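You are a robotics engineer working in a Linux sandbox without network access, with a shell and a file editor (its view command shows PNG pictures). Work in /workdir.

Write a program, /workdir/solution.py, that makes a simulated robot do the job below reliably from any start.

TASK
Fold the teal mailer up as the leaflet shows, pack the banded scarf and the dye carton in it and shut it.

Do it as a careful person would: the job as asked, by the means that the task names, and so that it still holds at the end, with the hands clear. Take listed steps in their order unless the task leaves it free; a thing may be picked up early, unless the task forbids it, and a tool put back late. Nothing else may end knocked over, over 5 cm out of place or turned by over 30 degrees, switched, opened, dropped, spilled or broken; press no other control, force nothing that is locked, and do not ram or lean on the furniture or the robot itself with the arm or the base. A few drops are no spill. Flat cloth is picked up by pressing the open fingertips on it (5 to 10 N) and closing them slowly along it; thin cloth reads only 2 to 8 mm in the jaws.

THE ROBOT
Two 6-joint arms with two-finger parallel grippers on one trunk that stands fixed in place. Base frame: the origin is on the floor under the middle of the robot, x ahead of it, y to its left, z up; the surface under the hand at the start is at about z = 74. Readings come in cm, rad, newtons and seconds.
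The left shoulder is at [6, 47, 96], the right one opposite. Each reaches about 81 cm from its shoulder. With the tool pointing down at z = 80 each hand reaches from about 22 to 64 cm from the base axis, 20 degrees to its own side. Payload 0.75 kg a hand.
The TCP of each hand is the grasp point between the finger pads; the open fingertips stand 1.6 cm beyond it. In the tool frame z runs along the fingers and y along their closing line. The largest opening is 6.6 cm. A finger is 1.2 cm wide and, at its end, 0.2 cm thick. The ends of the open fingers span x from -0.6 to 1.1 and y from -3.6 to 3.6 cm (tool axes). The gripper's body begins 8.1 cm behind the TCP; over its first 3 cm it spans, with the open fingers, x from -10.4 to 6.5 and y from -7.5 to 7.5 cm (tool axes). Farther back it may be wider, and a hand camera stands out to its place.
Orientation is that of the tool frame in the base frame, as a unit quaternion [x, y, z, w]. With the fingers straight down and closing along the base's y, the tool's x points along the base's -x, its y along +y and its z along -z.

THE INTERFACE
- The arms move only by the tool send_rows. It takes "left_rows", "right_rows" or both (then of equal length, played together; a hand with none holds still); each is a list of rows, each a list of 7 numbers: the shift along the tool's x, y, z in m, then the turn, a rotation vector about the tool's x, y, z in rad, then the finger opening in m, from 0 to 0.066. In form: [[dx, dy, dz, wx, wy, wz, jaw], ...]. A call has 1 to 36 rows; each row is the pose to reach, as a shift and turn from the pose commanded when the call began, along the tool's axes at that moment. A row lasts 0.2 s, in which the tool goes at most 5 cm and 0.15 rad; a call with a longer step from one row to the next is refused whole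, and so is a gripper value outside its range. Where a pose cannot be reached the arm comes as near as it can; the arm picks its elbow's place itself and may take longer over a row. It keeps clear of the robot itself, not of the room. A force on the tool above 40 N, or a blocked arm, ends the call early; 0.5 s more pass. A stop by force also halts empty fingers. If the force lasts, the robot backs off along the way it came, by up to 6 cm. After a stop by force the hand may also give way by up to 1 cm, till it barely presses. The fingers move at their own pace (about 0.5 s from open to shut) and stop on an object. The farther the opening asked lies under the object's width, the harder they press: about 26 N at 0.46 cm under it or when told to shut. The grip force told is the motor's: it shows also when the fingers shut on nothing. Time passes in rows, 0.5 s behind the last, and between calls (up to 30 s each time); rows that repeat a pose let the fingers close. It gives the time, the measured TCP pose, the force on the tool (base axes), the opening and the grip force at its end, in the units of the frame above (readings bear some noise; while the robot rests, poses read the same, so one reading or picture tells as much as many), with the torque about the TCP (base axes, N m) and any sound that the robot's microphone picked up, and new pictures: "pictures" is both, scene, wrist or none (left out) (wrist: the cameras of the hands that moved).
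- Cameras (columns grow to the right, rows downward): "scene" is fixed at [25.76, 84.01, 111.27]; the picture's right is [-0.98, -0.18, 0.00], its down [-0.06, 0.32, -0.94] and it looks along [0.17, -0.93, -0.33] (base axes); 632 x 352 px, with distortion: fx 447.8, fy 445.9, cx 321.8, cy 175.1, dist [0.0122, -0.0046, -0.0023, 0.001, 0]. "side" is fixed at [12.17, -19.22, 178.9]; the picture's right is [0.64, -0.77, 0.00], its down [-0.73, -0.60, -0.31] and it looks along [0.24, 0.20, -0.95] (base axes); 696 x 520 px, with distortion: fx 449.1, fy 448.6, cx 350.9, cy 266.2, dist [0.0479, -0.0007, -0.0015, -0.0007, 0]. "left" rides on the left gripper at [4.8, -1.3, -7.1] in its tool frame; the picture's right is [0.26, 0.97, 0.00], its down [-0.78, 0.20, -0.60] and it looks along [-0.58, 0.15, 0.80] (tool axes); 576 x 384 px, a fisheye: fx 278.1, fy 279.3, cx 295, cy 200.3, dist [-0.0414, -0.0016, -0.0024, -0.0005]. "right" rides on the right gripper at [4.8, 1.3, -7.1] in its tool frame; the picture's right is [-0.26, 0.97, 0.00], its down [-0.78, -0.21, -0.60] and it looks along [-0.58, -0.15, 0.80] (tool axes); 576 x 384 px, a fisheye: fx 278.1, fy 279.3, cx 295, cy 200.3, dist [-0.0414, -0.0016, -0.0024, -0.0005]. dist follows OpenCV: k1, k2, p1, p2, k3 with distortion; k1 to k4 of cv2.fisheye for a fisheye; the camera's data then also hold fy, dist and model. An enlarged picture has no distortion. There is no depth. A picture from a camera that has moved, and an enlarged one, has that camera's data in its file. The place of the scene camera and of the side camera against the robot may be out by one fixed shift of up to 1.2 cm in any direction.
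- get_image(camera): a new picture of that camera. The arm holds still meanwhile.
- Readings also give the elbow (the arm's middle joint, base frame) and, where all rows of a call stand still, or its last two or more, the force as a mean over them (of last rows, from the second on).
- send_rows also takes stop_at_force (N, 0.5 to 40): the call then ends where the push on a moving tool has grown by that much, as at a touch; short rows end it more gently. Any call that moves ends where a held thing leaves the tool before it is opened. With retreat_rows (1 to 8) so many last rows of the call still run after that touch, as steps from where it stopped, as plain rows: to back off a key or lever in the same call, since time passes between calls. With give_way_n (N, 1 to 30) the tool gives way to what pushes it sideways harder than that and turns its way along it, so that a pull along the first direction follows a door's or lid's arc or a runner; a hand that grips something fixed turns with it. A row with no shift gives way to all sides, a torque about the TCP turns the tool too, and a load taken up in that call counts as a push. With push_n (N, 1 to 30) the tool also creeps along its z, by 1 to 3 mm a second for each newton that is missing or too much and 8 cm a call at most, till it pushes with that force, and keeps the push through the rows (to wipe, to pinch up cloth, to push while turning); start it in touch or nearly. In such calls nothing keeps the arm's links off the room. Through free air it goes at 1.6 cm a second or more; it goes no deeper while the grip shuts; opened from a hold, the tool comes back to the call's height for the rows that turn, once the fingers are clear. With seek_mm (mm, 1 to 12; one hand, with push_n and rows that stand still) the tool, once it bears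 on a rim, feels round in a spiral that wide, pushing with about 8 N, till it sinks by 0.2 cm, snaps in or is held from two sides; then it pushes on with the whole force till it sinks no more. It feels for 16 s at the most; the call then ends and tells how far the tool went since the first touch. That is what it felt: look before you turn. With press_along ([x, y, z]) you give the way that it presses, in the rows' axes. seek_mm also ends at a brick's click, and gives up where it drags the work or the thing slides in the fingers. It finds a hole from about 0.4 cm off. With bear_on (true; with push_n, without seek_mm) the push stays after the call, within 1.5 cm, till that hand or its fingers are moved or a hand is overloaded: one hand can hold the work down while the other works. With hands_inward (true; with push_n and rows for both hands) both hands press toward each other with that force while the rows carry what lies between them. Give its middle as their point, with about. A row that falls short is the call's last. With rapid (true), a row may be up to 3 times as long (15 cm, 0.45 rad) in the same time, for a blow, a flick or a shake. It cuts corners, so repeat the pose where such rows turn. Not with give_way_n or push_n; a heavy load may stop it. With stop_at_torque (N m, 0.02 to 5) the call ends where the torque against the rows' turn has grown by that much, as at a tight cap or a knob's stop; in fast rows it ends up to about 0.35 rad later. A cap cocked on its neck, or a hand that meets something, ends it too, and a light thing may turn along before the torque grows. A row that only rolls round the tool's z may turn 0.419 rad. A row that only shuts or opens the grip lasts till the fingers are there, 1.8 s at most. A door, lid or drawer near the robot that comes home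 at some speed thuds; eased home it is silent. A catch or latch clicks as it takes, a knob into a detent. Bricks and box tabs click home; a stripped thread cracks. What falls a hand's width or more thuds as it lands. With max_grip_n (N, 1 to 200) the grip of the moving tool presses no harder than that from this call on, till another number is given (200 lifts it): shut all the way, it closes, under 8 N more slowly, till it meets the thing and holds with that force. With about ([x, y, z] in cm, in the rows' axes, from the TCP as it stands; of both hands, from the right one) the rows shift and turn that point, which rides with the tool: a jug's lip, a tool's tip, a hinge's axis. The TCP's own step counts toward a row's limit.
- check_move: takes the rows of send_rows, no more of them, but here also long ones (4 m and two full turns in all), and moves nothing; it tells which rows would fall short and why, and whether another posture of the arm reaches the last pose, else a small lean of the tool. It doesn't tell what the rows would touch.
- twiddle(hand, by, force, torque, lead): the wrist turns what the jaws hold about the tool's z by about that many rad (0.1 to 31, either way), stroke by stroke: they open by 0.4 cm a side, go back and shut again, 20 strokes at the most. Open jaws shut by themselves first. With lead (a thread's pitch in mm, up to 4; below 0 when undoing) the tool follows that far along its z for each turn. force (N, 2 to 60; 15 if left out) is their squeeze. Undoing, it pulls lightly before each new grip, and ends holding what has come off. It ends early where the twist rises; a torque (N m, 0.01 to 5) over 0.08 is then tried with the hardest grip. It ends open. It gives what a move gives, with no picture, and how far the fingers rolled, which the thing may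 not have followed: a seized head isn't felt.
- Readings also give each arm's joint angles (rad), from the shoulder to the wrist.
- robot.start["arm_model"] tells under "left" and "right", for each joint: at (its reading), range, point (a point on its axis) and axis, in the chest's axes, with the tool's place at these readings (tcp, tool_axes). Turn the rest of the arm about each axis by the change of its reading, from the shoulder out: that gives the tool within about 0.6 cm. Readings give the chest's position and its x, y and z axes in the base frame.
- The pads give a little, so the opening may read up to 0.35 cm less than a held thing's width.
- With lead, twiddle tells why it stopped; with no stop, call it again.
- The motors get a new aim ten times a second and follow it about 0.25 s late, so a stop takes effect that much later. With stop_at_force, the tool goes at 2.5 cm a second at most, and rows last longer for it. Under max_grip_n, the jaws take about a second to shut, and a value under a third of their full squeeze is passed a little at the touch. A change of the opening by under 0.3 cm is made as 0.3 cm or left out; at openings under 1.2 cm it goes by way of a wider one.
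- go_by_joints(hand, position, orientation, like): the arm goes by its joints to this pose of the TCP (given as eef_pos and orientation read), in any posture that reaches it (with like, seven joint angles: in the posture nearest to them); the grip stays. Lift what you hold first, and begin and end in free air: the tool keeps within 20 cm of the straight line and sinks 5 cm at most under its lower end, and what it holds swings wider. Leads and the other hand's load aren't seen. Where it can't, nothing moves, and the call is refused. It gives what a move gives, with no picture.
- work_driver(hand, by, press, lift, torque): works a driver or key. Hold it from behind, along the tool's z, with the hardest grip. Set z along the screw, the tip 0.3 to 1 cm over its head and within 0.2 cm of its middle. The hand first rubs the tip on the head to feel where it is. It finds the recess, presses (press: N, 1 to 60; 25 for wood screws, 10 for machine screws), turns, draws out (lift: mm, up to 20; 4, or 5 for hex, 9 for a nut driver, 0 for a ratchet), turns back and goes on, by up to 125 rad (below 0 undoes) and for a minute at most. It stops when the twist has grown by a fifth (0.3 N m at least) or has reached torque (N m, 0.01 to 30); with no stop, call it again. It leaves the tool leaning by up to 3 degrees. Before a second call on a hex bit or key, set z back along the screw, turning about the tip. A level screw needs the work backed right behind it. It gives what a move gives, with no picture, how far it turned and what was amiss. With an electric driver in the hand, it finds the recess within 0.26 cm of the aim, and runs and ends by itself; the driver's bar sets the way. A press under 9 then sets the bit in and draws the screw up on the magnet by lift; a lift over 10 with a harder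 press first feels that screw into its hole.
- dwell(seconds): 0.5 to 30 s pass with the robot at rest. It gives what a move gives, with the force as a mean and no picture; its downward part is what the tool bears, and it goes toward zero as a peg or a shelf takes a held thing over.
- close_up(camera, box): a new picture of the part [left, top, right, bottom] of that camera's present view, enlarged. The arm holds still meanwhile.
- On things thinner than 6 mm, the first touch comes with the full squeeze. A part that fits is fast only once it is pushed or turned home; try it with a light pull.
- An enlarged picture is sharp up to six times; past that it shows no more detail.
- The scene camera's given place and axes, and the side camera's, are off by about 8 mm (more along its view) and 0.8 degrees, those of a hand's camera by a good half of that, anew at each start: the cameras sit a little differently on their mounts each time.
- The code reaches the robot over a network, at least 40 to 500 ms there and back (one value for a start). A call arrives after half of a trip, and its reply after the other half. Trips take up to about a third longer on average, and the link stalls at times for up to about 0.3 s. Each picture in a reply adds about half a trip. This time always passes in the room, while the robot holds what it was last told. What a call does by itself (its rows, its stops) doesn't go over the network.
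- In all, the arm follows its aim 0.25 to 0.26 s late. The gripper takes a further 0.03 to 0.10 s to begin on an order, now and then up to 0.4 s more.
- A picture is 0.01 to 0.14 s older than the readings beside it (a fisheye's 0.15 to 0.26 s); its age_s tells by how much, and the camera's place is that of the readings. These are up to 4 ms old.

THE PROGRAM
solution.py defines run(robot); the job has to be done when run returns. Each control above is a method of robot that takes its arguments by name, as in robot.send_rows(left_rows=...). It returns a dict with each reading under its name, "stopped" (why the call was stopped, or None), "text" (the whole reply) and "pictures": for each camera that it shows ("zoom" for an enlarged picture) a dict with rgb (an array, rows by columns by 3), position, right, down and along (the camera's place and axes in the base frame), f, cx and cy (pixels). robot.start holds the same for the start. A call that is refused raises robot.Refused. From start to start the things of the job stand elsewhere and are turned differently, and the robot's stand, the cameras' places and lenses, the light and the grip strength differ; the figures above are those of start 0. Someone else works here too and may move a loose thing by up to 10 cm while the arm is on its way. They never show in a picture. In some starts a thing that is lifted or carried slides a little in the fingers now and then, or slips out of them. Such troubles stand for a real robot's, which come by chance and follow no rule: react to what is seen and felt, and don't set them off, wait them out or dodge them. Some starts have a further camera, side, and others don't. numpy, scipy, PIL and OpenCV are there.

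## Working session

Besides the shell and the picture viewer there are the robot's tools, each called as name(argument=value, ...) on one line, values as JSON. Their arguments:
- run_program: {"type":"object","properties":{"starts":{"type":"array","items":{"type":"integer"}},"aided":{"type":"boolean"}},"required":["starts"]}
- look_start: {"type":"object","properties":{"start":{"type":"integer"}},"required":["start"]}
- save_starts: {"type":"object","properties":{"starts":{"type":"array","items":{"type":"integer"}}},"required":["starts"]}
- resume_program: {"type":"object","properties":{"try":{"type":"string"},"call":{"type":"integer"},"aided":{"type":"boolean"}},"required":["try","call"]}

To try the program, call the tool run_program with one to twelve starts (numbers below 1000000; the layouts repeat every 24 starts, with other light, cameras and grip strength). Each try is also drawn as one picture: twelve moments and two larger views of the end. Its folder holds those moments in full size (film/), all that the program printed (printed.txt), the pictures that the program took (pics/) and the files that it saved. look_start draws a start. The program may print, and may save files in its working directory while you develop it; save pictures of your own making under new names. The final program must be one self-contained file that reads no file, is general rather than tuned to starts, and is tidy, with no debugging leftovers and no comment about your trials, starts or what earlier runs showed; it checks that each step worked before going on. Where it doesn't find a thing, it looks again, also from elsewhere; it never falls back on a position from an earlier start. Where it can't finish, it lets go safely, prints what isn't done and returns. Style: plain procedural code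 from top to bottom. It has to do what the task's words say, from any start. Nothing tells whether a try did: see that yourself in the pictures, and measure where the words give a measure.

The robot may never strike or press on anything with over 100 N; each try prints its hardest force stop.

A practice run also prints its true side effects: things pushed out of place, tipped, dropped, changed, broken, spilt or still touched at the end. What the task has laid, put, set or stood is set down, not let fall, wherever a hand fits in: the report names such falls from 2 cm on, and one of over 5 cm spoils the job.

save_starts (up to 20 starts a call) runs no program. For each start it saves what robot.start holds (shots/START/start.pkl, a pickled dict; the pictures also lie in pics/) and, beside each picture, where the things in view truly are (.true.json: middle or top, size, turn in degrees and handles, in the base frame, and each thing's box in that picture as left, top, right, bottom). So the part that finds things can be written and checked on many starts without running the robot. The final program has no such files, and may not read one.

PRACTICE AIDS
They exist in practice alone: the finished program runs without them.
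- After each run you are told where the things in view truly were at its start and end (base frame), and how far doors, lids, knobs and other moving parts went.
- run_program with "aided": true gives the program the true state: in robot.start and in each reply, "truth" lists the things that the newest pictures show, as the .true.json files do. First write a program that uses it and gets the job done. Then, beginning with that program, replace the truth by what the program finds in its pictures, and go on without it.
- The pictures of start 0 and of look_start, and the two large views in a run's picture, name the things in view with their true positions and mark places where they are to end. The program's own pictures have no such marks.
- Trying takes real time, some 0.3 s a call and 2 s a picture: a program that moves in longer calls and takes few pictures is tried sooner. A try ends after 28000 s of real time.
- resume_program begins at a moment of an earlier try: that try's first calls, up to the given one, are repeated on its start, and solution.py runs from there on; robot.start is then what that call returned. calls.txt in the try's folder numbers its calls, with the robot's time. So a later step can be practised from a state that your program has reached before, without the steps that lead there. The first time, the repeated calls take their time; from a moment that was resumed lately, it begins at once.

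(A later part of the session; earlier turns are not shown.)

```bash
cd /workdir; sed -n 1080,1677p solution.py | head -c 29500
```

```text
        return spot(hand, flap_point(hand, "left inner", curl(*angles), ROLL_AT, radius), lean, jaw, 1, (inward, 0, -down))
    rest = [W.angle[f"{hand} {part}"] for part in ("outer", "top", "inner")]
    rest[0] -= 8
    fly(**{hand: [at_flap_end(hand, rest, -3, lean, 5.5, 1)]})
    go(hand, at_flap_end(hand, rest, 4.0, lean, 5.5, 1), speed=1.2, free=True)
    go(hand, at_flap_end(hand, (45, 3, 24), 4.4, lean, 5.5, 1),
       *[on_flap(hand, "left inner", curl(a, 5, 25), ROLL_AT, 0.6, lean, 5.5, 1) for a in (62, 78, 90)], speed=0.7)
    go(hand, pressing((91, 20, 35), 0.5, 3, 1, 5.5), pressing((91, 55, 30), 0.4, 3, 3, 4), pressing((91, 90, 30), 0.2, 1, 6, 3),
       pressing((91, 90, 30), 0.2, 1, 9, 3), speed=0.3, hold=6)
    go(hand, pressing((91, 90, 35), 0.8, 0, 2, 2.0), pressing((91, 90, 50), 1.4, 0, 2, 1.7), speed=0.3)


def push_up_side(hand):
    """Pushes a side flap upright whose top crease is already broken, with the inner finger on the flap's end."""
    def over(angles, radius, jaw):
        return spot(hand, flap_point(hand, "left inner", curl(*angles), ROLL_AT, radius), across(25), jaw, 1)
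    outer, top, _ = rest = [W.angle[name] for name in side_flap(hand)]
    fly(**{hand: [shifted(over(rest, 4.8, OPEN), 4 * UP)]})
    go(hand, over(rest, 4.8, OPEN), over((outer, top, 174 - outer - top), 4.8, OPEN), over((70, 62, 56), 4.0, 4.4),
       over((88, 78, 42), 3.4, 3.4), speed=0.5)


def squeeze_side(hand, clicks):
    """Squeezes the outer and the inner wall together, then draws the inner one down with a light grip till both tabs click."""
    def astride(angles, outer, inner):
        a = flap_point(hand, "left outer", curl(*angles), ROLL_AT, outer)
        b = flap_point(hand, "left inner", curl(*angles), ROLL_AT, inner)
        tilt = np.degrees(np.arctan2((b - a)[2], (b - a)[0]))
        return spot(hand, b, across(tilt), min(np.linalg.norm(b - a) - 0.2, OPEN), 1)

    def at(z, jaw, down=0):
        return spot(hand, (max(jaw, 1) / 2 - 9.5, ROLL_AT, z), across(0), jaw, force=(0, 0, -down))
    go(hand, astride((90, 88, 45), 3.0, 3.2), astride((90, 88, 55), 2.0, 4.6), speed=0.5)
    for low, grip in ((1.6, 12), (1.3, 15), (1.6, 9), (1.1, 12), (1.4, 17)):
        go(hand, at(low + 0.2, 2.6), at(low, 2.0), at(low + 0.2, 1.4), at(low + 0.5, 0.5), speed=0.2, hold=2)
        go(hand, at(low + 0.5, 1.3), at(2.5, 1.3), speed=0.4, hold=2)
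        go(hand, at(2.5, 0), hold=6, max_grip_n=grip)
        go(hand, at(0.9, 0, 5), at(0.9, 0, 5), at(0.9, 0, 5), at(1.3, 0), speed=0.3)
        go(hand, spot(hand, (-9, ROLL_AT, 1.5), across(0), 2.5), hold=3, max_grip_n=200)
        if W.clicks >= clicks:
            break
    go(hand, spot(hand, (-9, ROLL_AT, 8.5), across(0), 2.5), speed=2, free=True)


def press_side(hand):
    """Presses on the side wall's top, so that its tabs sink all the way into their slots."""
    W.angle.update(dict.fromkeys(side_flap(hand), 90))
    go(hand, *[spot(hand, (-8.9, ROLL_AT, z), across(5), 0) for z in (8.5, 8, 7.3)], speed=0.5, free=True)
    go(hand, *[spot(hand, (-8.9, ROLL_AT, 6.6), across(5), 0, force=(0, 0, -down)) for down in (0, 8)], speed=0.3, hold=3)


def lift_side(hand):
    pinch_front_wall(OTHER[hand])
    look_while_held(hand)
    if sum(W.angle[name] for name in side_flap(hand)) < 15:
        loosen_side(hand)
    else:
        fly(**{hand: [spot(hand, (-23.3, ROLL_AT, z), (0, 20, -85), 0, -1) for z in (9, 3)]})
    raise_side(hand)
    fly(**{hand: [home(hand)]})
    free_front_wall(OTHER[hand])


def latch_side(hand, clicks):
    pinch_front_wall(OTHER[hand])
    look_while_held(hand)
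    if W.angle[hand + " top"] + W.angle[hand + " inner"] < 60:
        roll_side(hand)
    else:
        push_up_side(hand)
    squeeze_side(hand, clicks)
    if W.clicks >= clicks:
        press_side(hand)
    let_go(hand, 7)
    fly(**{hand: [home(hand)]})
    free_front_wall(OTHER[hand])


# ---------------------------------------------------------------- wings, tuck flap and lid

def fold_wing(hand):
    """Pinches a wing from above, turns it far inward and holds it there, so that it springs back to square."""
    def at(angle, jaw, above=0):
        rot, shift = flap_frame(hand, "left wing", {"left wing": angle, "lid": 90 - W.angle["back"]})
        return spot(hand, rot @ [-12.4, 19.5 + above, HALF] + shift, rot @ [[-1, 0, 0], [0, 0, -1], [0, -1, 0]], jaw)
    hold_side_wall(OTHER[hand])
    look_while_held(hand)
    start = W.angle[hand + " wing"]
    fly(**{hand: [at(start, 5, 4)]})
    go(hand, at(start, 5), speed=1, free=True)
    go(hand, at(start, 0), hold=2)
    go(hand, *[at(a, 0) for a in np.linspace(start, 155, 11)], speed=1)
    wait(2 * SETTING)
    go(hand, *[at(a, 0) for a in (135, 120, 105, 96)], speed=1.5)
    go(hand, at(96, 3), hold=2)
    go(hand, at(96, 3, 4), spot(hand, (-18, -1, 19), (0, 0, 80), 3), free=True)
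    let_go(OTHER[hand])


def fold_tuck():
    """Pinches the tuck flap from above and turns it forward."""
    def at(angle, jaw, back=0, lid=0):
        rot = about([1, 0, 0], angle + lid) @ leaning(0, 25, 0)
        point = flap_point("left", "tuck", {"back": 90, "lid": lid, "tuck": angle}, -3, 4.0, -HALF)
        return spot("left", point - back * rot[:, 2], rot, jaw)
    hold_side_wall("right")
    look_while_held("left")
    start = W.angle["tuck"]
    fly(left=[spot("left", (-14, 0, 26), (0, 15, 0), 5), at(start, 5, 4)])
    go("left", at(start, 5), speed=1, free=True)
    go("left", at(start, 0), hold=2)
    go("left", *[at(a, 0, 0, -a / 10) for a in np.linspace(start, 100, 6)[1:]], speed=1)
    wait(SETTING)
    go("left", at(80, 0), at(66, 0), speed=1.5)
    go("left", at(66, 3), hold=2)
    go("left", at(66, 3, 4), free=True)
    fly(left=[spot("left", (-16, -4, 22), (50, 40, 0), OPEN)])
    let_go("right")


def shut_lid():
    """With one finger on the tuck flap and one on the lid, leads the flap in behind the front wall; presses the lid down."""
    def point(name, radius, lid, tuck):
        return flap_point("left", name, {"back": 90, "lid": lid, "tuck": tuck}, -3, radius, 0.05)

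    def on_tuck(lid, tuck, tilt, jaw, above=0):
        return spot("left", point("tuck", 3.4, lid, tuck) + above * UP, (90, tilt, 0), jaw, -1)

    def on_lid(lid, tilt, jaw, down=0):
        return spot("left", point("lid", 7.9, lid, 90), (90, tilt, 0), jaw, 1, (0, 0, -down))
    hold_side_wall("right", 6, 0.05)
    look_while_held("left")
    lid, tuck = W.angle["back"] + W.angle["lid"] - 90, W.angle["tuck"]
    fly(left=[spot("left", (-14, -2, 25), (0, 8, 0), 5, -1), on_tuck(lid, tuck, 0, 5, 4)])
    go("left", on_tuck(lid, tuck, 0, 5, 0.6), speed=1, free=True)
    go("left", on_tuck(lid, tuck, 0, 5), on_tuck(lid, max(tuck, 75), 0, 5),
       *[on_tuck(max(lid, k[0]), *k[1:]) for k in ((10, 95, 0, 5), (20, 110, 0, 3.5), (35, 118, 5, 3.6), (50, 118, 18, 3.7),
                                                   (60, 118, 26, 3.8), (70, 116, 30, 4.2))], speed=0.5)
    go("left", on_lid(73, 25, 5.5), on_lid(80, 15, 6), on_lid(90, 10, 6, 3), on_lid(90, 10, 6, 8), speed=0.4)
    wait(SETTING)
    let_go("left", 8)
    let_go("right")


def press_lid():
    """Presses a lid home that stands ajar with its tuck flap inside."""
    hold("left", (-2, -3), (90, 10, 0), force=8, height=6.4)
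    wait(SETTING)
    let_go("left")


# ---------------------------------------------------------------- getting ready, and keeping the mailer in reach

VIEWS = (((-14, 2, 14), (30, 5, 90)), ((-10, -2, 9), (-20, 25, 40)), ((-14, 2, 8), (90, 25, 30)), ((-13, -3, 9), (-35, 28, -20)),
         ((-13, -2, 7), (-20, 30, 70)), ((-13, 2, 7), (30, 10, 10)), ((-14, 0, 6), (100, 20, 80)))
CELLS = np.stack(np.meshgrid(np.arange(0, 80, 0.25), np.arange(-70, 70, 0.25), indexing="ij"), -1)


def overhead(x, y, height, tilt=0, facing=0):
    """A pose in the base frame, with the open fingertips at x, y and the camera facing that azimuth."""
    rot = leaning(facing, tilt, facing)
    return Pose(np.array([x, y, TABLE + height]) - rot @ fingertip(OPEN, 0), rot, OPEN)


def find_blank():
    """Looks over the table from several places until the flat blank is in view."""
    for left, right in ((24, -12), (38, -2), (8, -28)):
        fly(left=[overhead(36, left, 26, -5, -50)], right=[overhead(36, right, 26, -5, 50)])
        W.pose, score = search_pose(pictures(*HANDS))
        for hand in HANDS:
            fit_mount(hand)
        if score > 0.45:
            return
    raise Stuck("the teal mailer is not to be seen")


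def calibrate(views):
    """Learns the joints' offsets and the blank's pose from views of the blank; begins again if they disagree."""
    for _ in range(3):
        seen = []
        for point, lean in views:
            fly(**{hand: [viewpoint(hand, point, lean)] for hand in HANDS})
            seen += filter(None, map(sight_blank, HANDS, pictures(*HANDS)))
            counts = [sum(view[0] == hand for view in seen) for hand in HANDS]
            error = fit_arms(seen) if min(counts) else np.inf
        if min(counts) >= 2 and error < 0.25:
            return
        find_blank()
    raise Stuck("the hands cannot be placed against the mailer")


def survey(*places):
    """Pictures of the table from above, with the right hand at each of these y and the left hand beside it."""
    cams = []
    for y in places:
        fly(left=[overhead(33, y + 44, 26, -10)], right=[overhead(33, y, 26, -10)])
        cams += pictures(*HANDS)
    return cams


def map_table(cams):
    """For each cell of the table, how far it is to the nearest thing other than the mailer."""
    votes = np.zeros(CELLS.shape[:2])
    for cam in cams:
        taken = np.where(np.logical_or(*colours(cam)), -1.0, cam["rgb"].max(2) > 70)
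        votes += pick(taken, project(cam, np.dstack([CELLS, np.full(votes.shape, TABLE + 0.6)])))
    beside = (np.abs(in_mailer(np.dstack([CELLS, votes]))[..., :2]) > (10, 7)).any(2)
    things = cv2.morphologyEx(np.uint8((votes > 0) & (CELLS[..., 0] > 27) & beside), cv2.MORPH_OPEN, np.ones((5, 5)))
    things = cv2.morphologyEx(things, cv2.MORPH_CLOSE, np.ones((17, 17)))
    W.room = (cv2.distanceTransform(1 - things, cv2.DIST_L2, 5) - cv2.distanceTransform(things, cv2.DIST_L2, 5)) / 4


def crowding(points, pose, margin=1.2):
    """How far the worst of these points of the mailer's frame comes nearer than margin to other things."""
    return max(0, margin - sample(W.room, 4 * (in_world(points, pose)[:, :2] - CELLS[0, 0])[:, ::-1]).min())


def footprint():
    """Points along the edges of the mailer's panels that are low enough to meet things on the table."""
    points = folded({name: np.vstack([np.linspace([*a, 0], [*b, 0], 8) for a, b in zip(p[3], p[3][1:] + p[3][:1])])
                     for name, p in PANELS.items()}, W.angle)
    return points[points[:, 2] < 3.2]


def best_stage(yaw, points, least_y):
    """The pose of the mailer nearest to where both hands work best, with the table free at these points of its frame."""
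    poses = [np.array([x, y, np.radians(yaw + d)]) for x in (36.5, 35.5) for y in range(max(6, least_y), 23) for d in (0, -5, 5)]
    return min(poses, key=lambda p: 10 * crowding(points, p) + p[1] + abs(p[0] - 36.5) + 0.6 * abs(np.degrees(p[2]) - yaw))


def next_leg(goal):
    """The end of the first straight slide on a way to goal that keeps clear of other things."""
    points, change = footprint(), pose_change(goal, W.pose)
    margin = 2.5 - crowding(points, goal, 2.5)

    def cost(via):
        legs = np.vstack([np.linspace(W.pose, via, 8)[1:], np.linspace(via, W.pose + change, 8)[1:]])
        detour = np.linalg.norm((via - W.pose) * [1, 1, 15]) + np.linalg.norm((W.pose + change - via) * [1, 1, 15])
        return sum(crowding(points, pose, margin) ** 2 for pose in legs) + 0.3 * detour + 1.5 * (via != W.pose + change).any()
    vias = [W.pose + change] + [np.array([x, y, W.pose[2] + part * change[2]]) for x in range(31, 42, 2) for y in range(6, 27, 3)
                                for part in (0, 0.5, 1)]
    step = min((via for via in vias if np.abs((via - W.pose) * [1, 1, 15]).max() > 0.7), key=cost) - W.pose
    return W.pose + step / np.ceil(abs(step[2]) / 0.6 + 1e-9)


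def drag_blank(goal):
    """Presses the fingertips of both hands on panels that lie flat, and slides the mailer to goal."""
    if max(W.angle.values()) < 20:
        points = np.vstack([SURFACE[name] for name in PANELS if name.endswith(("inner", "ear", "wing", "tuck"))])
    else:
        points = np.array([(s * x, 0, HALF) for s in (-1, 1) for x in (17.5, 19, 20.5)])
    places = {}
    for hand in HANDS:
        ideal = 37, (W.pose[1] + goal[1]) / 2 - 21 * SIDE[hand]
        misses = [np.linalg.norm(in_world(points, pose)[:, :2] - ideal, axis=1) for pose in (W.pose, goal)]
        places[hand] = points[np.maximum(*misses).argmin()]

    def at(hand, pose, height, down=0, pull=0):
        point = in_world([*places[hand][:2], 0.4 + height], pose)
        way = in_world(places[hand], goal) - in_world(places[hand])
        dx, dy, _ = point - W.arm[hand].point[0]
        away = np.degrees(np.arctan2(dy, dx))
        rot = leaning(away, np.clip(np.hypot(dx, dy) - 36, 0, 35), away)
        return Pose(point - rot @ fingertip(0, 0), rot, 0, pull * way / max(np.linalg.norm(way), 0.5) - down * UP)
    fly(**{hand: [at(hand, W.pose, 10), at(hand, W.pose, 2)] for hand in HANDS})
    play({hand: [at(hand, W.pose, 0.5)] for hand in HANDS}, speed=0.7, free=True)
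    play({hand: [at(hand, W.pose, 0), at(hand, W.pose, 0, 4)] for hand in HANDS}, speed=0.4)
    play({hand: [at(hand, pose, 0, 4, 2.5) for pose in np.linspace(W.pose, goal, 5)[[0, 0, 1, 2, 3, 4]]] for hand in HANDS},
         speed=0.45, hold=2, push_n=8, press_along=unit(sum(-arm.goal[1][2] for arm in W.arm.values())).tolist())
    for arm in W.arm.values():
        arm.lost = True
    play({hand: [at(hand, goal, 0), at(hand, goal, 3)] for hand in HANDS}, speed=1.5)
    play({hand: [at(hand, goal, 12)] for hand in HANDS})
    W.pose = goal


def slide_box(goal):
    """Takes the box by its front wall and slides it to goal."""
    hand = "left" if W.pose[1] + goal[1] > 16 else "right"
    pinch_front_wall(hand, 0)
    go(hand, *[carried(present(hand), pose) for pose in np.linspace(W.pose, goal, 5)[1:]], speed=0.8, spin=0.04, hold=2)
    W.pose = goal
    free_front_wall(hand)


def stage(yaw, reach, slack=(1.8, 2.2, 0.11), least_y=0):
    """Slides the mailer to where the next step can be done, with the table free to reach cm on its right.

    After a slide that got less than half way, the next aims beyond the goal, and in the end a rougher place will do."""
    lag = np.zeros(3)
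    for tries in range(10):
        points = np.vstack([footprint(), [(reach, y, 0) for y in range(-7, 8)], [(reach - 3, y, 0) for y in range(-12, 13)]])
        start, goal, ease = W.pose, best_stage(yaw, points, least_y), max(1, tries / 4)
        if ((np.abs(pose_change(goal, start)) / ease < slack).all() and least_y - ease < start[1] < 22 + ease
                and crowding(points, start) < crowding(points, goal) + 0.9 * ease):
            return
        flat = max(W.angle[hand + " outer"] + W.angle[hand + " inner"] for hand in HANDS) < 12
        step = next_leg(goal) - start
        step += np.clip(lag, np.minimum(step, 0), np.maximum(step, 0))
        try:
            (drag_blank if flat else slide_box)(start + step)
        except Blocked:
            back_off()
        look(*HANDS)
        lag = np.clip(step - 2 * pose_change(W.pose, start), (-1.5, -1.5, -0.06), (1.5, 1.5, 0.06))
    raise Stuck("the mailer does not slide into reach")


# ---------------------------------------------------------------- finding the goods
# A thing's place is the middle of its top face and the way of its length: x, y, z, yaw.

Goods = namedtuple("Goods", "name length width height pale")      # pale: where, along its length, its top is pale
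SCARF = Goods("banded scarf", 11.3, 5.3, 1.9, (-1.97, 1.97))
CARTON = Goods("dye carton", 9.0, 5.2, 1.8, (-2.3, 4.5))


def markings(goods, cam):
    """Which pixels show the scarf's blue and purple or the carton's yellow, and how pale each pixel is."""
    r, g, b = cv2.split(cv2.GaussianBlur(cam["rgb"].astype(np.float32), (0, 0), 0.8))
    if goods is SCARF:
        return (b > 1.3 * g) & (b - np.minimum(r, g) > 30), b / 200
    return (r + b < 1.67 * g) & (r > 0.95 * g) & (g > 70), b / 200


def search_thing(goods, cams):
    """The place on the table at which the pictures best show the thing's markings, and how well they do."""
    cells = np.dstack([CELLS[60:260], np.full(CELLS[60:260].shape[:2], TABLE + 2.5)])
    coloured, pale = np.float32(np.max([[pick(image, project(cam, cells)) for image in markings(goods, cam)] for cam in cams], 0))
    dx, dy = np.mgrid[-30:31, -30:31] / 4
    found = []
    for yaw in np.radians(np.arange(0, 360, 10)):
        u, v = dx * np.cos(yaw) + dy * np.sin(yaw), dy * np.cos(yaw) - dx * np.sin(yaw)
        beyond = np.maximum(np.abs(u) - goods.length / 2, np.abs(v) - goods.width / 2)
        on_pale = (goods.pale[0] < u) & (u < goods.pale[1])
        ends, middle, ring = (zone / zone.sum() for zone in ((beyond < 0) & ~on_pale, (beyond < 0) & on_pale, (0 < beyond) & (beyond < 1)))
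        match = cv2.filter2D(coloured, -1, ends - middle - ring)
        score = match * (1 + cv2.filter2D(pale, -1, middle - ring))
        found.append((score.max(), *cells.reshape(-1, 3)[score.argmax()], yaw))
    return np.array(max(found)[1:]), max(found)[0]


def fit_thing(goods, cams, place):
    """Moves the place until the outline of the thing's top, and that of its pale part, lie on edges in the pictures."""
    lines = [(u, v, 1, 0) for u in {-goods.length / 2, *goods.pale, goods.length / 2} for v in np.linspace(-2.3, 2.3, 15)]
    lines += [(u * goods.length, s * goods.width / 2, 0, 1) for s in (-1, 1) for u in np.linspace(-0.47, 0.47, 30)]
    points, normals = (np.insert(a, 2, 0, 1) for a in np.hsplit(np.array(lines), 2))
    points = points + np.multiply.outer([[0.07, 0.2, 0.45], [-0.07, -0.2, -0.45]], normals)
    images = [(prepared(cam)["known"], *cv2.split(cv2.GaussianBlur(cam["rgb"].astype(np.float32), (0, 0), 1.0))) for cam in cams]

    def cost(x):
        total = 0
        for cam, (known, *channels) in zip(cams, images):
            uv = project(cam, points @ turn(x[3] * UP).T + x[:3])
            step = np.linalg.norm([np.subtract(*sample(channel, uv)) for channel in channels], axis=0)
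            total -= np.mean(np.where(sample(known, uv).min(0) > 0, np.tanh(step / 70), 0.3), axis=1) @ [2, 1, 1]
        return total + 0.01 * (x[2] - place[2]) ** 2
    starts = [place + [*turn(place[3] * UP) @ [u, v, 0], 0] for u in (0, -1, 1, -2, 2) for v in (-0.3, 0.3)]
    return min((minimize(cost, x, method="Nelder-Mead", options=dict(
        initial_simplex=np.vstack([x, x + np.diag([0.4, 0.4, 0.6, 0.08])]), xatol=0.01, fatol=1e-3)) for x in starts),
        key=lambda fit: fit.fun).x


def find_thing(goods, cams):
    """The thing's place, or None if the pictures do not show it."""
    place, score = search_thing(goods, cams)
    if score < 0.2:
        return None
    return fit_thing(goods, [cam for cam in cams if pick(markings(goods, cam)[1], project(cam, place[:3])) > 0.3] or cams, place)


# ---------------------------------------------------------------- packing

GRIP_DEPTH = 1.1


def over_thing(place, lean, height, jaw, ahead=-1.0):
    """The right hand's pose with the fingertips height over a thing's top. The lean is an azimuth and a tilt."""
    rot = leaning(*lean, lean[0] + 180)
    return Pose(place[:3] + about(UP, lean[0]) @ [ahead, 0, height] - rot @ fingertip(jaw, 0), rot, jaw)


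def strain(pose):
    """How ill a pose suits the right arm's joints."""
    q, miss, twist = posture(W.arm["right"], pose)
    return 30 * miss + 0.4 * twist + 0.5 * max(0, np.degrees(q[1]) - 63) + 0.3 * abs(q[5])


def nearness(pose, mailer=None):
    """How far the hand's body comes too near to the mailer, or to the robot's own bench."""
    card = (in_world(folded(SURFACE, W.angle), mailer) - pose.p) @ pose.rot
    gap = np.linalg.norm(np.maximum(np.abs(card - [-2, 0, -14]) - [8.5, 7.5, 6], 0), axis=1).min()
    x, _, z = pose.p + pose.rot @ [-10.4, 0, -9]
    return max(0, 3 - gap) + max(0, min(21 - x, TABLE + 12 - z))


def best_lean(place):
    """The lean along the thing's length that suits the hand both where the thing lies and in the box."""
    in_box = {tilt: strain(spot("right", (-1.7, 0, 1), (0, tilt, 180), 0)) + tilt / 10 for tilt in (11, 16, 21, 26)}

    def cost(lean):
        pose = over_thing(place, lean, -GRIP_DEPTH, OPEN)
        return in_box[lean[1]] + 2 * strain(pose) + 2 * nearness(pose)
    return min(((np.degrees(place[3]) + flip, tilt) for flip in (0, 180) for tilt in in_box), key=cost)


def make_way(place):
    """Slides the box to where it can be packed, far enough off for the hand to get at the thing past the upright lid."""
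    pose = over_thing(place, best_lean(place), -GRIP_DEPTH, OPEN)
    stage(-88, 14.5, least_y=min(range(14), key=lambda y: y + 10 * nearness(pose, (36.5, y, np.radians(-88)))))


def take_thing(goods, place):
    """Looks at the thing from close by, grips it across its width and lifts it. Gives how it sits in the hand."""
    for _ in range(4):
        lean = best_lean(place)
        fly(right=[over_thing(place, lean, 10, OPEN), over_thing(place, lean, 4, OPEN, 0.5)])
        before, place = place, find_thing(goods, pictures("right"))
        if place is None:
            break
        turned = (np.degrees(place[3]) - lean[0] + 90) % 180 - 90
        if np.linalg.norm(place[:2] - before[:2]) < 1.5 and abs(turned) < 10:
            lean = lean[0] + turned, lean[1]
            go("right", over_thing(place, lean, 0.7, OPEN), speed=0.8, free=True)
            go("right", over_thing(place, lean, -GRIP_DEPTH, OPEN), speed=0.5, hold=1)
            go("right", over_thing(place, lean, -GRIP_DEPTH, 0), hold=6, max_grip_n=12)
            if abs(W.reply["right_grip_width"] - goods.width) > 0.7:
                break
            (p, rot), W.source = W.arm["right"].goal, present("right")
            go("right", over_thing(place, lean, 2, 0), speed=0.8, carrying=True)
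            return (place[:3] - p) @ rot, turn(place[3] * UP)[:, 0] @ rot, lean[1]
    raise Blocked(f"the hand misses the {goods.name}")


def put_thing(goods, floor, middle, axis, tilt):
    """Carries the thing over the side wall, sees how it sits in the jaws and sets it down at the height floor."""
    def at(x, y, bottom, jaw=0):
        return spot("right", (x, y, bottom + goods.height - GRIP_DEPTH), (0, tilt, 180), jaw)
    clear, loose = at(-26, -3.5, 4), goods.width + 0.6
    play({"right": flight("right", clear._replace(rot=W.arm["right"].goal[1]), clear)}, speed=2, spin=0.1, free=True, carrying=True)
    go("right", at(-18.5, -3, 7.8), at(-1.7, -3, 7.8), speed=1.5, free=True, carrying=True)
    cams, (p, rot) = pictures("right"), tool_pose("right")
    place = fit_thing(goods, cams, np.r_[p + rot @ middle, np.arctan2(*(rot @ axis)[1::-1])])
    x = np.clip(in_mailer(place[:3])[0] - 0.7, -2.5, 2.5) - 1.7
    if abs(W.reply["right_grip_width"] - goods.width) > 1:
        raise Blocked(f"the {goods.name} has slipped out")
    y = -0.15 * floor - 0.1
    go("right", at(x, -1.4, 7.4), at(x, -1.4, 5), at(x, y, floor), speed=0.6, hold=2, carrying=True)
    if tool_pose("right")[0][2] > W.arm["right"].goal[0][2] + 1.7:
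        raise Blocked(f"the {goods.name} catches on the box")
    go("right", at(x, y, floor, loose), hold=4)
    go("right", at(x, -0.9, 4.5, loose), at(x, -1.4, 7, loose), at(x, -3, 8.5, OPEN), speed=0.7, max_grip_n=200)
    fly(right=[spot("right", (-16, -4, 16), (0, 8, 90), OPEN)])


def put_back():
    """Carries what the right hand holds back to where it lay, low over the table."""
    p, rot = W.arm["right"].goal
    if in_mailer(p)[0] < 20:
        x = in_mailer(p)[0]
        go("right", *[Pose(in_world(k), rot, 0) for k in ((x, -1.4, 8), (x, -3, 10.5), (20, -3, 10.5), (27, -3.5, 6.5))], speed=1.2)
    play({"right": flight("right", shifted(W.source, 3 * UP))}, speed=2, spin=0.1)
    go("right", W.source, speed=0.5)


def seek_thing(goods):
    """Looks over the table, from more places if need be, and notes anew where it is free."""
    cams = survey(-28, -12)
    map_table(cams)
    place = find_thing(goods, cams)
    if place is None:
        place = find_thing(goods, survey(2, -42))
    if place is None:
        raise Stuck(f"the {goods.name} is not to be seen")
    return place


def pack(goods, floor):
    """Puts the thing in the box, again if need be, until it is seen there."""
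    for _ in range(5):
        place = seek_thing(goods)
        try:
            make_way(place)
            hold_side_wall("left", 10)
            look_while_held("right")
            put_thing(goods, floor, *take_thing(goods, place))
            let_go("left")
        except Blocked:
            back_off()
        place = find_thing(goods, look(*HANDS))
        if place is not None and (np.abs(in_mailer(place[:3])[:2]) < (7, 4.5)).all():
            return
    raise Stuck(f"the {goods.name} does not get into the box")


# ---------------------------------------------------------------- the job

def back_off():
    """Frees both hands after a move that was cut short: first the one that moved, then the one that holds the mailer."""
    def attempt(hand, pose, **options):
        with suppress(Blocked, Stuck):
            go(hand, pose, **options)
    hands = sorted(HANDS, key=lambda hand: hand not in W.busy)
    if W.source and W.reply["right_grip_width"] > W.arm["right"].jaw + 4:
        with suppress(Blocked, Stuck):
            put_back()
    for hand in hands:
        jaw = max(W.arm[hand].jaw, min(W.reply[hand + "_grip_width"] + 3, OPEN))
        attempt(hand, present(hand, jaw), hold=2)
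        for shift in (-4 * W.arm[hand].goal[1][:, 2], 7 * UP):
            attempt(hand, shifted(present(hand, jaw), shift), speed=1.5, max_grip_n=200)


def fold(action, args, least, changed, yaw=-90, reach=24, clicks=0):
    """Does one step of the folding, again if need be, until each crease in least stands near its angle or beyond it."""
    for tries in range(5):
        lacking = [f"the {name} panel does not stay folded" for name in least if W.angle[name] < least[name] - 2 * tries]
        lacking += ["the side wall's tabs do not click home"] * (W.clicks < clicks)
        if not lacking:
            return
        if tries == 4:
            raise Stuck(lacking[0])
        try:
            if reach:
                stage(yaw, reach)
            action(*args)
        except Blocked:
            back_off()
        look(*HANDS, changed=changed)


def lift_wall(wall):
    if W.angle[f"left {wall} ear"] < 9:
        loosen_ear(wall)
    raise_wall(wall)


def get_ready(robot):
    W.robot, W.reply, W.angle = robot, robot.start, dict.fromkeys(PANELS, 0.0)
    for hand in HANDS:
        W.arm[hand] = make_arm(robot.start, hand)
        fit_mount(hand)
    find_blank()
    calibrate(VIEWS[:4])
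    map_table(survey(-28, -12))
    stage(-90, 24, (1.0, 1.2, 0.06))
    calibrate(VIEWS)


def raise_walls():
    for wall in ("back", "front"):
        fold(lift_wall, [wall], {wall: 30}, [wall, f"left {wall} ear"])
    fold(crease_front_wall, [], {"front": 72}, ["front"])
    fold(crease_back_wall, [], {"back": 87}, ["back"])


def fold_ears():
    for hand in HANDS:
        for wall in ("back", "front"):
            fold(fold_ear, [hand, wall], {f"{hand} {wall} ear": 72}, [f"{hand} {wall} ear"])
    fold(straighten_walls, [], {"back": 86, "front": 85}, ["back", "front"])


def fold_sides():
    for hand, yaw, reach in (("right", -90, 24), ("left", -80, 10)):
        flap, clicks = side_flap(hand), W.clicks + 2
        fold(lift_side, [hand], {flap[0]: 20}, flap, yaw, reach)
        fold(latch_side, [hand, clicks], {flap[0]: 80, flap[2]: 80}, flap, yaw, min(reach, 12.5), clicks)


def pack_goods():
    pack(SCARF, 2 * HALF)
    pack(CARTON, 2 * HALF + SCARF.height)


def shut_box():
    for hand in ("right", "left"):
        fold(fold_wing, [hand], {hand + " wing": 86}, [hand + " wing"], -88, 10)
    fold(fold_tuck, [], {"tuck": 44}, ["tuck"], -88, 10)
    fold(shut_lid, [], {"lid": 70}, ["lid", "tuck"], -88, 10)
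    fold(press_lid, [], {"lid": 89}, ["lid", "tuck"], reach=None)


def run(robot):
    to_do = [(raise_walls, "raising the front and back walls"), (fold_ears, "folding the ears in"),
             (fold_sides, "rolling the side walls in"), (pack_goods, "packing the scarf and the carton"),
             (shut_box, "shutting the lid")]
    try:
        get_ready(robot)
        while to_do:
            to_do[0][0]()
            to_do.pop(0)
        print("The mailer is folded, packed and shut.")
    except (Stuck, Blocked, robot.Refused, ValueError) as trouble:
        with suppress(robot.Refused):
            back_off()
        print(f"Stopped: {trouble}. Not done: {', '.join(name for _, name in to_do)}.")
```

```bash
cd /workdir; cat src/w_run.py; grep -B3 -A3 BLOCKED runs/086_start86/log.txt runs/086_start99/log.txt | cut -c1-260
```

```text
# ---------------------------------------------------------------- the job

def back_off():
    """Frees both hands after a move that was cut short: first the one that moved, then the one that holds the mailer."""
    def attempt(hand, pose, **options):
        with suppress(Blocked, Stuck):
            go(hand, pose, **options)
    hands = sorted(HANDS, key=lambda hand: hand not in W.busy)
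    if W.source and W.reply["right_grip_width"] > W.arm["right"].jaw + 4:
        with suppress(Blocked, Stuck):
            put_back()
    for hand in hands:
        jaw = max(W.arm[hand].jaw, min(W.reply[hand + "_grip_width"] + 3, OPEN))
        attempt(hand, present(hand, jaw), hold=2)
        for shift in (-4 * W.arm[hand].goal[1][:, 2], 7 * UP):
            attempt(hand, shifted(present(hand, jaw), shift), speed=1.5, max_grip_n=200)


def fold(action, args, least, changed, yaw=-90, reach=24, clicks=0):
    """Does one step of the folding, again if need be, until each crease in least stands near its angle or beyond it."""
    for tries in range(5):
        lacking = [f"the {name} panel does not stay folded" for name in least if W.angle[name] < least[name] - 2 * tries]
        lacking += ["the side wall's tabs do not click home"] * (W.clicks < clicks)
        if not lacking:
            return
        if tries == 4:
            raise Stuck(lacking[0])
        try:
            if reach:
                stage(yaw, reach)
            action(*args)
        except Blocked:
            back_off()
        look(*HANDS, changed=changed)


def lift_wall(wall):
    if W.angle[f"left {wall} ear"] < 9:
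        loosen_ear(wall)
    raise_wall(wall)


def get_ready(robot):
    W.robot, W.reply, W.angle = robot, robot.start, dict.fromkeys(PANELS, 0.0)
    for hand in HANDS:
        W.arm[hand] = make_arm(robot.start, hand)
        fit_mount(hand)
    find_blank()
    calibrate(VIEWS[:4])
    map_table(survey(-28, -12))
    stage(-90, 24, (1.0, 1.2, 0.06))
    calibrate(VIEWS)


def raise_walls():
    for wall in ("back", "front"):
        fold(lift_wall, [wall], {wall: 30}, [wall, f"left {wall} ear"])
    fold(crease_front_wall, [], {"front": 72}, ["front"])
    fold(crease_back_wall, [], {"back": 87}, ["back"])


def fold_ears():
    for hand in HANDS:
        for wall in ("back", "front"):
            fold(fold_ear, [hand, wall], {f"{hand} {wall} ear": 72}, [f"{hand} {wall} ear"])
    fold(straighten_walls, [], {"back": 86, "front": 85}, ["back", "front"])


def fold_sides():
    for hand, yaw, reach in (("right", -90, 24), ("left", -80, 10)):
        flap, clicks = side_flap(hand), W.clicks + 2
        fold(lift_side, [hand], {flap[0]: 20}, flap, yaw, reach)
        fold(latch_side, [hand, clicks], {flap[0]: 80, flap[2]: 80}, flap, yaw, min(reach, 12.5), clicks)


def pack_goods():
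    pack(SCARF, 2 * HALF)
    pack(CARTON, 2 * HALF + SCARF.height)


def shut_box():
    for hand in ("right", "left"):
        fold(fold_wing, [hand], {hand + " wing": 86}, [hand + " wing"], -88, 10)
    fold(fold_tuck, [], {"tuck": 44}, ["tuck"], -88, 10)
    fold(shut_lid, [], {"lid": 70}, ["lid", "tuck"], -88, 10)
    fold(press_lid, [], {"lid": 89}, ["lid", "tuck"], reach=None)


def run(robot):
    to_do = [(raise_walls, "raising the front and back walls"), (fold_ears, "folding the ears in"),
             (fold_sides, "rolling the side walls in"), (pack_goods, "packing the scarf and the carton"),
             (shut_box, "shutting the lid")]
    try:
        get_ready(robot)
        while to_do:
            to_do[0][0]()
            to_do.pop(0)
        print("The mailer is folded, packed and shut.")
    except (Stuck, Blocked, robot.Refused, ValueError) as trouble:
        with suppress(robot.Refused):
            back_off()
        print(f"Stopped: {trouble}. Not done: {', '.join(name for _, name in to_do)}.")


runs/086_start86/log.txt-[198] step/raise_walls/lift_wall/loosen_ear/look_while_held (37.0,7.6,-90) 
runs/086_start86/log.txt-[230] step/raise_walls/lift_wall/raise_wall/look_while_held (37.1,7.6,-90) lfe=10
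runs/086_start86/log.txt-[242]   TEXT step/raise_walls/lift_wall/raise_wall stopped in row 13 (right hand): the force on the tool passed its limit at 40 N (the readings are from after the stop); the commanded pose is now the measured one
runs/086_start86/log.txt:[242] BLOCKED stopped in row 13 (right hand): the force on the tool passed its limit at 40 N (the readings are from after th ['lift_wall:1613', 'raise_wall:937', 'go:826', 'play:237']
runs/086_start86/log.txt-[259] step/raise_walls (39.8,6.8,-100) front=35 back=43 lfe=14
runs/086_start86/log.txt-[259] slide (39.8,6.8,-100) > (36.5,7.0,-90) goal (36.5,7.0,-90)
runs/086_start86/log.txt-[281] step/raise_walls/stage (38.0,6.9,-94) 
--
runs/086_start99/log.txt-[668] step/fold_ears (36.6,7.7,-94) front=89 back=85
runs/086_start99/log.txt-[668] STATE fold_ears real 1159
runs/086_start99/log.txt-[685] step/fold_sides/lift_side/look_while_held (36.7,7.8,-94) 
runs/086_start99/log.txt:[702] BLOCKED the finger slips off the flap's edge ['lift_side:1135', 'loosen_side:1053', 'lift_edge:906']
runs/086_start99/log.txt-[718] step/fold_sides (36.7,7.8,-93) ro=1 rt=4 ri=15
runs/086_start99/log.txt-[734] step/fold_sides/lift_side/look_while_held (36.8,7.8,-93) 
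runs/086_start99/log.txt-[768] step/fold_sides (36.8,7.7,-93) ro=37 rt=3 ri=23
```

run_program(starts=[93,94,95,96,97,98,101,102,103,104,105,106])

```text
start 93: the program ran to its end; ended at 1467 s after 508 calls; force stops 1, the hardest at 40 N; side effects: none; picture: runs/087_start93/film.png
truly, at the start (base frame, cm): teal mailer middle [29.4, 6.1, 74.1], turned -63.0 degrees; banded scarf middle [40.9, -29.1, 75.8], turned 39.0 degrees; teal mailer inside top [29.7, 6.3, 74.3], turned -63.0 degrees; dye carton middle [46.6, -37.3, 75.8], turned 30.0 degrees; teal mailer back wall middle [37.2, 10.1, 74.1], turned to -0.0 degrees (shut 90.0, open 0.0); goods board middle [43.8, -33.2, 74.4], turned 35.0 degrees; teal mailer right back ear middle [42.3, -0.3, 74.1], turned to 0.0 degrees (shut 90.0, open 0.0); teal mailer right outer wall middle [35.0, -5.0, 74.1], turned to -0.0 degrees (shut 90.0, open 0.0); teal mailer lid middle [44.9, 14.0, 74.1], turned to -0.0 degrees (shut 90.0, open 0.0); teal mailer front wall middle [21.5, 2.2, 74.1], turned to 0.0 degrees (shut 90.0, open 0.0); teal mailer right wall top middle [36.5, -8.2, 74.1], turned to 0.0 degrees (shut 90.0, open 0.0); teal mailer left back ear middle [31.9, 20.3, 74.1], turned to 0.0 degrees (shut 90.0, open 0.0); teal mailer right lid wing middle [49.7, 4.6, 74.1], turned to 0.0 degrees (shut 90.0, open 0.0); teal mailer right front ear middle [26.8, -8.0, 74.1], turned to -0.0 degrees (shut 90.0, open 0.0); teal mailer left outer wall middle [23.7, 17.3, 74.1], turned to -0.0 degrees (shut 90.0, open 0.0); teal mailer right inner wall middle [38.1, -11.2, 74.1], turned to 0.0 degrees (shut 90.0, open 0.0)
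truly, at the end (base frame, cm): teal mailer middle [35.6, 5.9, 74.1], turned -87.0 degrees; banded scarf middle [35.2, 5.8, 75.2], turned -88.0 degrees; teal mailer inside top [36.0, 5.9, 74.3], turned -87.0 degrees; dye carton middle [34.8, 5.9, 77.1], turned -87.0 degrees; teal mailer right wall top middle [36.0, -3.1, 80.4], turned to 93.8 degrees (shut 90.0, open 0.0); teal mailer left wall top middle [35.2, 14.9, 80.4], turned to 94.0 degrees (shut 90.0, open 0.0); teal mailer right outer wall middle [36.0, -3.5, 77.3], turned to 89.6 degrees (shut 90.0, open 0.0); teal mailer left outer wall middle [35.2, 15.2, 77.3], turned to 89.6 degrees (shut 90.0, open 0.0); teal mailer left lid wing middle [35.3, 14.1, 77.9], turned to 89.3 degrees (shut 90.0, open 0.0); teal mailer right lid wing middle [36.1, -2.3, 77.9], turned to 89.8 degrees (shut 90.0, open 0.0); teal mailer right inner wall middle [36.0, -2.8, 77.3], turned to 85.6 degrees (shut 90.0, open 0.0); teal mailer left inner wall middle [35.2, 14.5, 77.3], turned to 85.4 degrees (shut 90.0, open 0.0); teal mailer right front ear middle [32.8, -3.3, 77.2], turned to 89.8 degrees (shut 90.0, open 0.0); teal mailer left back ear middle [38.3, 15.0, 77.1], turned to 89.5 degrees (shut 90.0, open 0.0); teal mailer right back ear middle [39.1, -3.0, 77.1], turned to 89.9 degrees (shut 90.0, open 0.0); teal mailer lid middle [35.7, 5.9, 80.2], turned to 91.5 degrees (shut 90.0, open 0.0)
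truly, parts that move: teal mailer back wall turns from 90 (shut) to 0 (open) degrees: -0 at the start, -0.1 to 139.7 on the way, 90.9 at the end; teal mailer right back ear turns from 90 (shut) to 0 (open) degrees: 0 at the start, -53.7 to 166.7 on the way, 89.9 at the end; teal mailer right outer wall turns from 90 (shut) to 0 (open) degrees: -0 at the start, -0.1 to 90.6 on the way, 89.6 at the end; teal mailer lid turns from 90 (shut) to 0 (open) degrees: -0 at the start, -10.5 to 91.5 on the way, 91.5 at the end; teal mailer front wall turns from 90 (shut) to 0 (open) degrees: 0 at the start, 0 to 141.4 on the way, 89.4 at the end; teal mailer right wall top turns from 90 (shut) to 0 (open) degrees: 0 at the start, -0.6 to 99.2 on the way, 93.8 at the end; teal mailer left back ear turns from 90 (shut) to 0 (open) degrees: 0 at the start, -53.7 to 168.4 on the way, 89.5 at the end; teal mailer right lid wing turns from 90 (shut) to 0 (open) degrees: 0 at the start, 0 to 150.1 on the way, 89.8 at the end
The mailer is folded, packed and shut.

start 94: the program ran to its end; ended at 1360 s after 489 calls; force stops 0; side effects: none; picture: runs/087_start94/film.png
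truly, at the start (base frame, cm): teal mailer middle [37.0, 20.3, 74.1], turned -53.0 degrees; banded scarf middle [45.4, -20.6, 75.8], turned -4.0 degrees; teal mailer inside top [37.3, 20.5, 74.3], turned -53.0 degrees; dye carton middle [43.9, -30.5, 75.8], turned -13.0 degrees; teal mailer front wall middle [30.0, 14.9, 74.1], turned to 0.0 degrees (shut 90.0, open 0.0); teal mailer back wall middle [44.0, 25.6, 74.1], turned to -0.0 degrees (shut 90.0, open 0.0); teal mailer right outer wall middle [44.6, 10.3, 74.1], turned to -0.0 degrees (shut 90.0, open 0.0); teal mailer right front ear middle [37.1, 5.9, 74.1], turned to -0.0 degrees (shut 90.0, open 0.0); teal mailer right back ear middle [50.8, 16.4, 74.1], turned to 0.0 degrees (shut 90.0, open 0.0); teal mailer left outer wall middle [29.4, 30.2, 74.1], turned to -0.0 degrees (shut 90.0, open 0.0); goods board middle [44.6, -25.6, 74.4], turned -8.0 degrees; teal mailer right wall top middle [46.7, 7.6, 74.1], turned to 0.0 degrees (shut 90.0, open 0.0); teal mailer left front ear middle [23.1, 24.1, 74.1], turned to -0.0 degrees (shut 90.0, open 0.0); teal mailer left back ear middle [36.9, 34.7, 74.1], turned to 0.0 degrees (shut 90.0, open 0.0); teal mailer left wall top middle [27.2, 33.0, 74.1], turned to 0.0 degrees (shut 90.0, open 0.0); teal mailer lid middle [50.8, 30.9, 74.1], turned to -0.0 degrees (shut 90.0, open 0.0)
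truly, at the end (base frame, cm): teal mailer middle [35.9, 6.3, 74.1], turned -85.0 degrees; banded scarf middle [35.5, 6.1, 75.2], turned -85.0 degrees; teal mailer inside top [36.3, 6.3, 74.3], turned -85.0 degrees; dye carton middle [35.4, 5.6, 77.1], turned -85.0 degrees; teal mailer left wall top middle [35.2, 15.3, 80.4], turned to 93.3 degrees (shut 90.0, open 0.0); teal mailer right wall top middle [36.7, -2.7, 80.4], turned to 92.7 degrees (shut 90.0, open 0.0); teal mailer left outer wall middle [35.1, 15.6, 77.3], turned to 89.6 degrees (shut 90.0, open 0.0); teal mailer left lid wing middle [35.3, 14.5, 77.9], turned to 89.0 degrees (shut 90.0, open 0.0); teal mailer left inner wall middle [35.2, 14.9, 77.3], turned to 86.0 degrees (shut 90.0, open 0.0); teal mailer left front ear middle [32.0, 15.0, 77.2], turned to 89.7 degrees (shut 90.0, open 0.0); teal mailer right outer wall middle [36.7, -3.0, 77.3], turned to 89.6 degrees (shut 90.0, open 0.0); teal mailer left back ear middle [38.2, 15.5, 77.1], turned to 89.6 degrees (shut 90.0, open 0.0); teal mailer right lid wing middle [36.7, -1.9, 77.9], turned to 90.1 degrees (shut 90.0, open 0.0); teal mailer right inner wall middle [36.7, -2.3, 77.3], turned to 86.7 degrees (shut 90.0, open 0.0); teal mailer right front ear middle [33.5, -2.9, 77.2], turned to 90.0 degrees (shut 90.0, open 0.0); teal mailer right back ear middle [39.8, -2.4, 77.1], turned to 89.8 degrees (shut 90.0, open 0.0)
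truly, parts that move: teal mailer front wall turns from 90 (shut) to 0 (open) degrees: 0 at the start, -0.1 to 145.3 on the way, 89.3 at the end; teal mailer back wall turns from 90 (shut) to 0 (open) degrees: -0 at the start, -0 to 140.2 on the way, 90.6 at the end; teal mailer right outer wall turns from 90 (shut) to 0 (open) degrees: -0 at the start, -0 to 90.7 on the way, 89.6 at the end; teal mailer right front ear turns from 90 (shut) to 0 (open) degrees: -0 at the start, -20 to 161.1 on the way, 90 at the end; teal mailer right back ear turns from 90 (shut) to 0 (open) degrees: 0 at the start, -40.7 to 168.6 on the way, 89.8 at the end; teal mailer left outer wall turns from 90 (shut) to 0 (open) degrees: -0 at the start, -0.1 to 90.6 on the way, 89.6 at the end; teal mailer right wall top turns from 90 (shut) to 0 (open) degrees: 0 at the start, -1.1 to 98.1 on the way, 92.7 at the end; teal mailer left front ear turns from 90 (shut) to 0 (open) degrees: -0 at the start, -20.3 to 166.6 on the way, 89.7 at the end
The mailer is folded, packed and shut.

start 95: the program ran to its end; ended at 1468 s after 520 calls; force stops 2, the hardest at 40 N; side effects: none; picture: runs/087_start95/film.png
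truly, at the start (base frame, cm): teal mailer middle [37.4, 9.9, 74.1], turned -23.0 degrees; banded scarf middle [33.1, -24.2, 75.8], turned 83.0 degrees; teal mailer inside top [37.6, 10.2, 74.3], turned -23.0 degrees; dye carton middle [42.9, -26.2, 75.8], turned 74.0 degrees; goods board middle [38.0, -25.2, 74.4], turned 79.0 degrees; teal mailer left outer wall middle [25.9, 14.7, 74.1], turned to -0.0 degrees (shut 90.0, open 0.0); teal mailer back wall middle [40.8, 18.0, 74.1], turned to -0.0 degrees (shut 90.0, open 0.0); teal mailer left back ear middle [30.1, 22.3, 74.1], turned to 0.0 degrees (shut 90.0, open 0.0); teal mailer left wall top middle [22.6, 16.0, 74.1], turned to -0.0 degrees (shut 90.0, open 0.0); teal mailer front wall middle [34.0, 1.8, 74.1], turned to 0.0 degrees (shut 90.0, open 0.0); teal mailer left front ear middle [23.5, 6.3, 74.1], turned to -0.0 degrees (shut 90.0, open 0.0); teal mailer left inner wall middle [19.5, 17.3, 74.1], turned to -0.0 degrees (shut 90.0, open 0.0); teal mailer lid middle [44.1, 26.0, 74.1], turned to -0.0 degrees (shut 90.0, open 0.0); teal mailer left lid wing middle [34.4, 30.0, 74.1], turned to 0.0 degrees (shut 90.0, open 0.0); teal mailer right outer wall middle [48.9, 5.1, 74.1], turned to -0.0 degrees (shut 90.0, open 0.0); teal mailer right back ear middle [51.3, 13.4, 74.1], turned to 0.0 degrees (shut 90.0, open 0.0)
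truly, at the end (base frame, cm): teal mailer middle [36.3, 5.5, 74.1], turned -87.0 degrees; banded scarf middle [35.9, 5.5, 75.2], turned 93.0 degrees; teal mailer inside top [36.7, 5.5, 74.3], turned -87.0 degrees; dye carton middle [35.6, 5.4, 77.1], turned 94.0 degrees; teal mailer right wall top middle [36.7, -3.5, 80.4], turned to 93.2 degrees (shut 90.0, open 0.0); teal mailer left wall top middle [35.8, 14.5, 80.4], turned to 93.6 degrees (shut 90.0, open 0.0); teal mailer right outer wall middle [36.7, -3.9, 77.3], turned to 89.6 degrees (shut 90.0, open 0.0); teal mailer right lid wing middle [36.8, -2.7, 77.9], turned to 90.1 degrees (shut 90.0, open 0.0); teal mailer left outer wall middle [35.8, 14.8, 77.3], turned to 89.6 degrees (shut 90.0, open 0.0); teal mailer left lid wing middle [36.0, 13.7, 77.9], turned to 89.2 degrees (shut 90.0, open 0.0); teal mailer right inner wall middle [36.7, -3.2, 77.3], turned to 86.2 degrees (shut 90.0, open 0.0); teal mailer right front ear middle [33.5, -3.7, 77.2], turned to 89.9 degrees (shut 90.0, open 0.0); teal mailer left inner wall middle [35.8, 14.1, 77.3], turned to 85.8 degrees (shut 90.0, open 0.0); teal mailer left front ear middle [32.6, 14.3, 77.2], turned to 89.9 degrees (shut 90.0, open 0.0); teal mailer right back ear middle [39.8, -3.4, 77.1], turned to 90.0 degrees (shut 90.0, open 0.0); teal mailer left back ear middle [38.9, 14.6, 77.1], turned to 90.0 degrees (shut 90.0, open 0.0)
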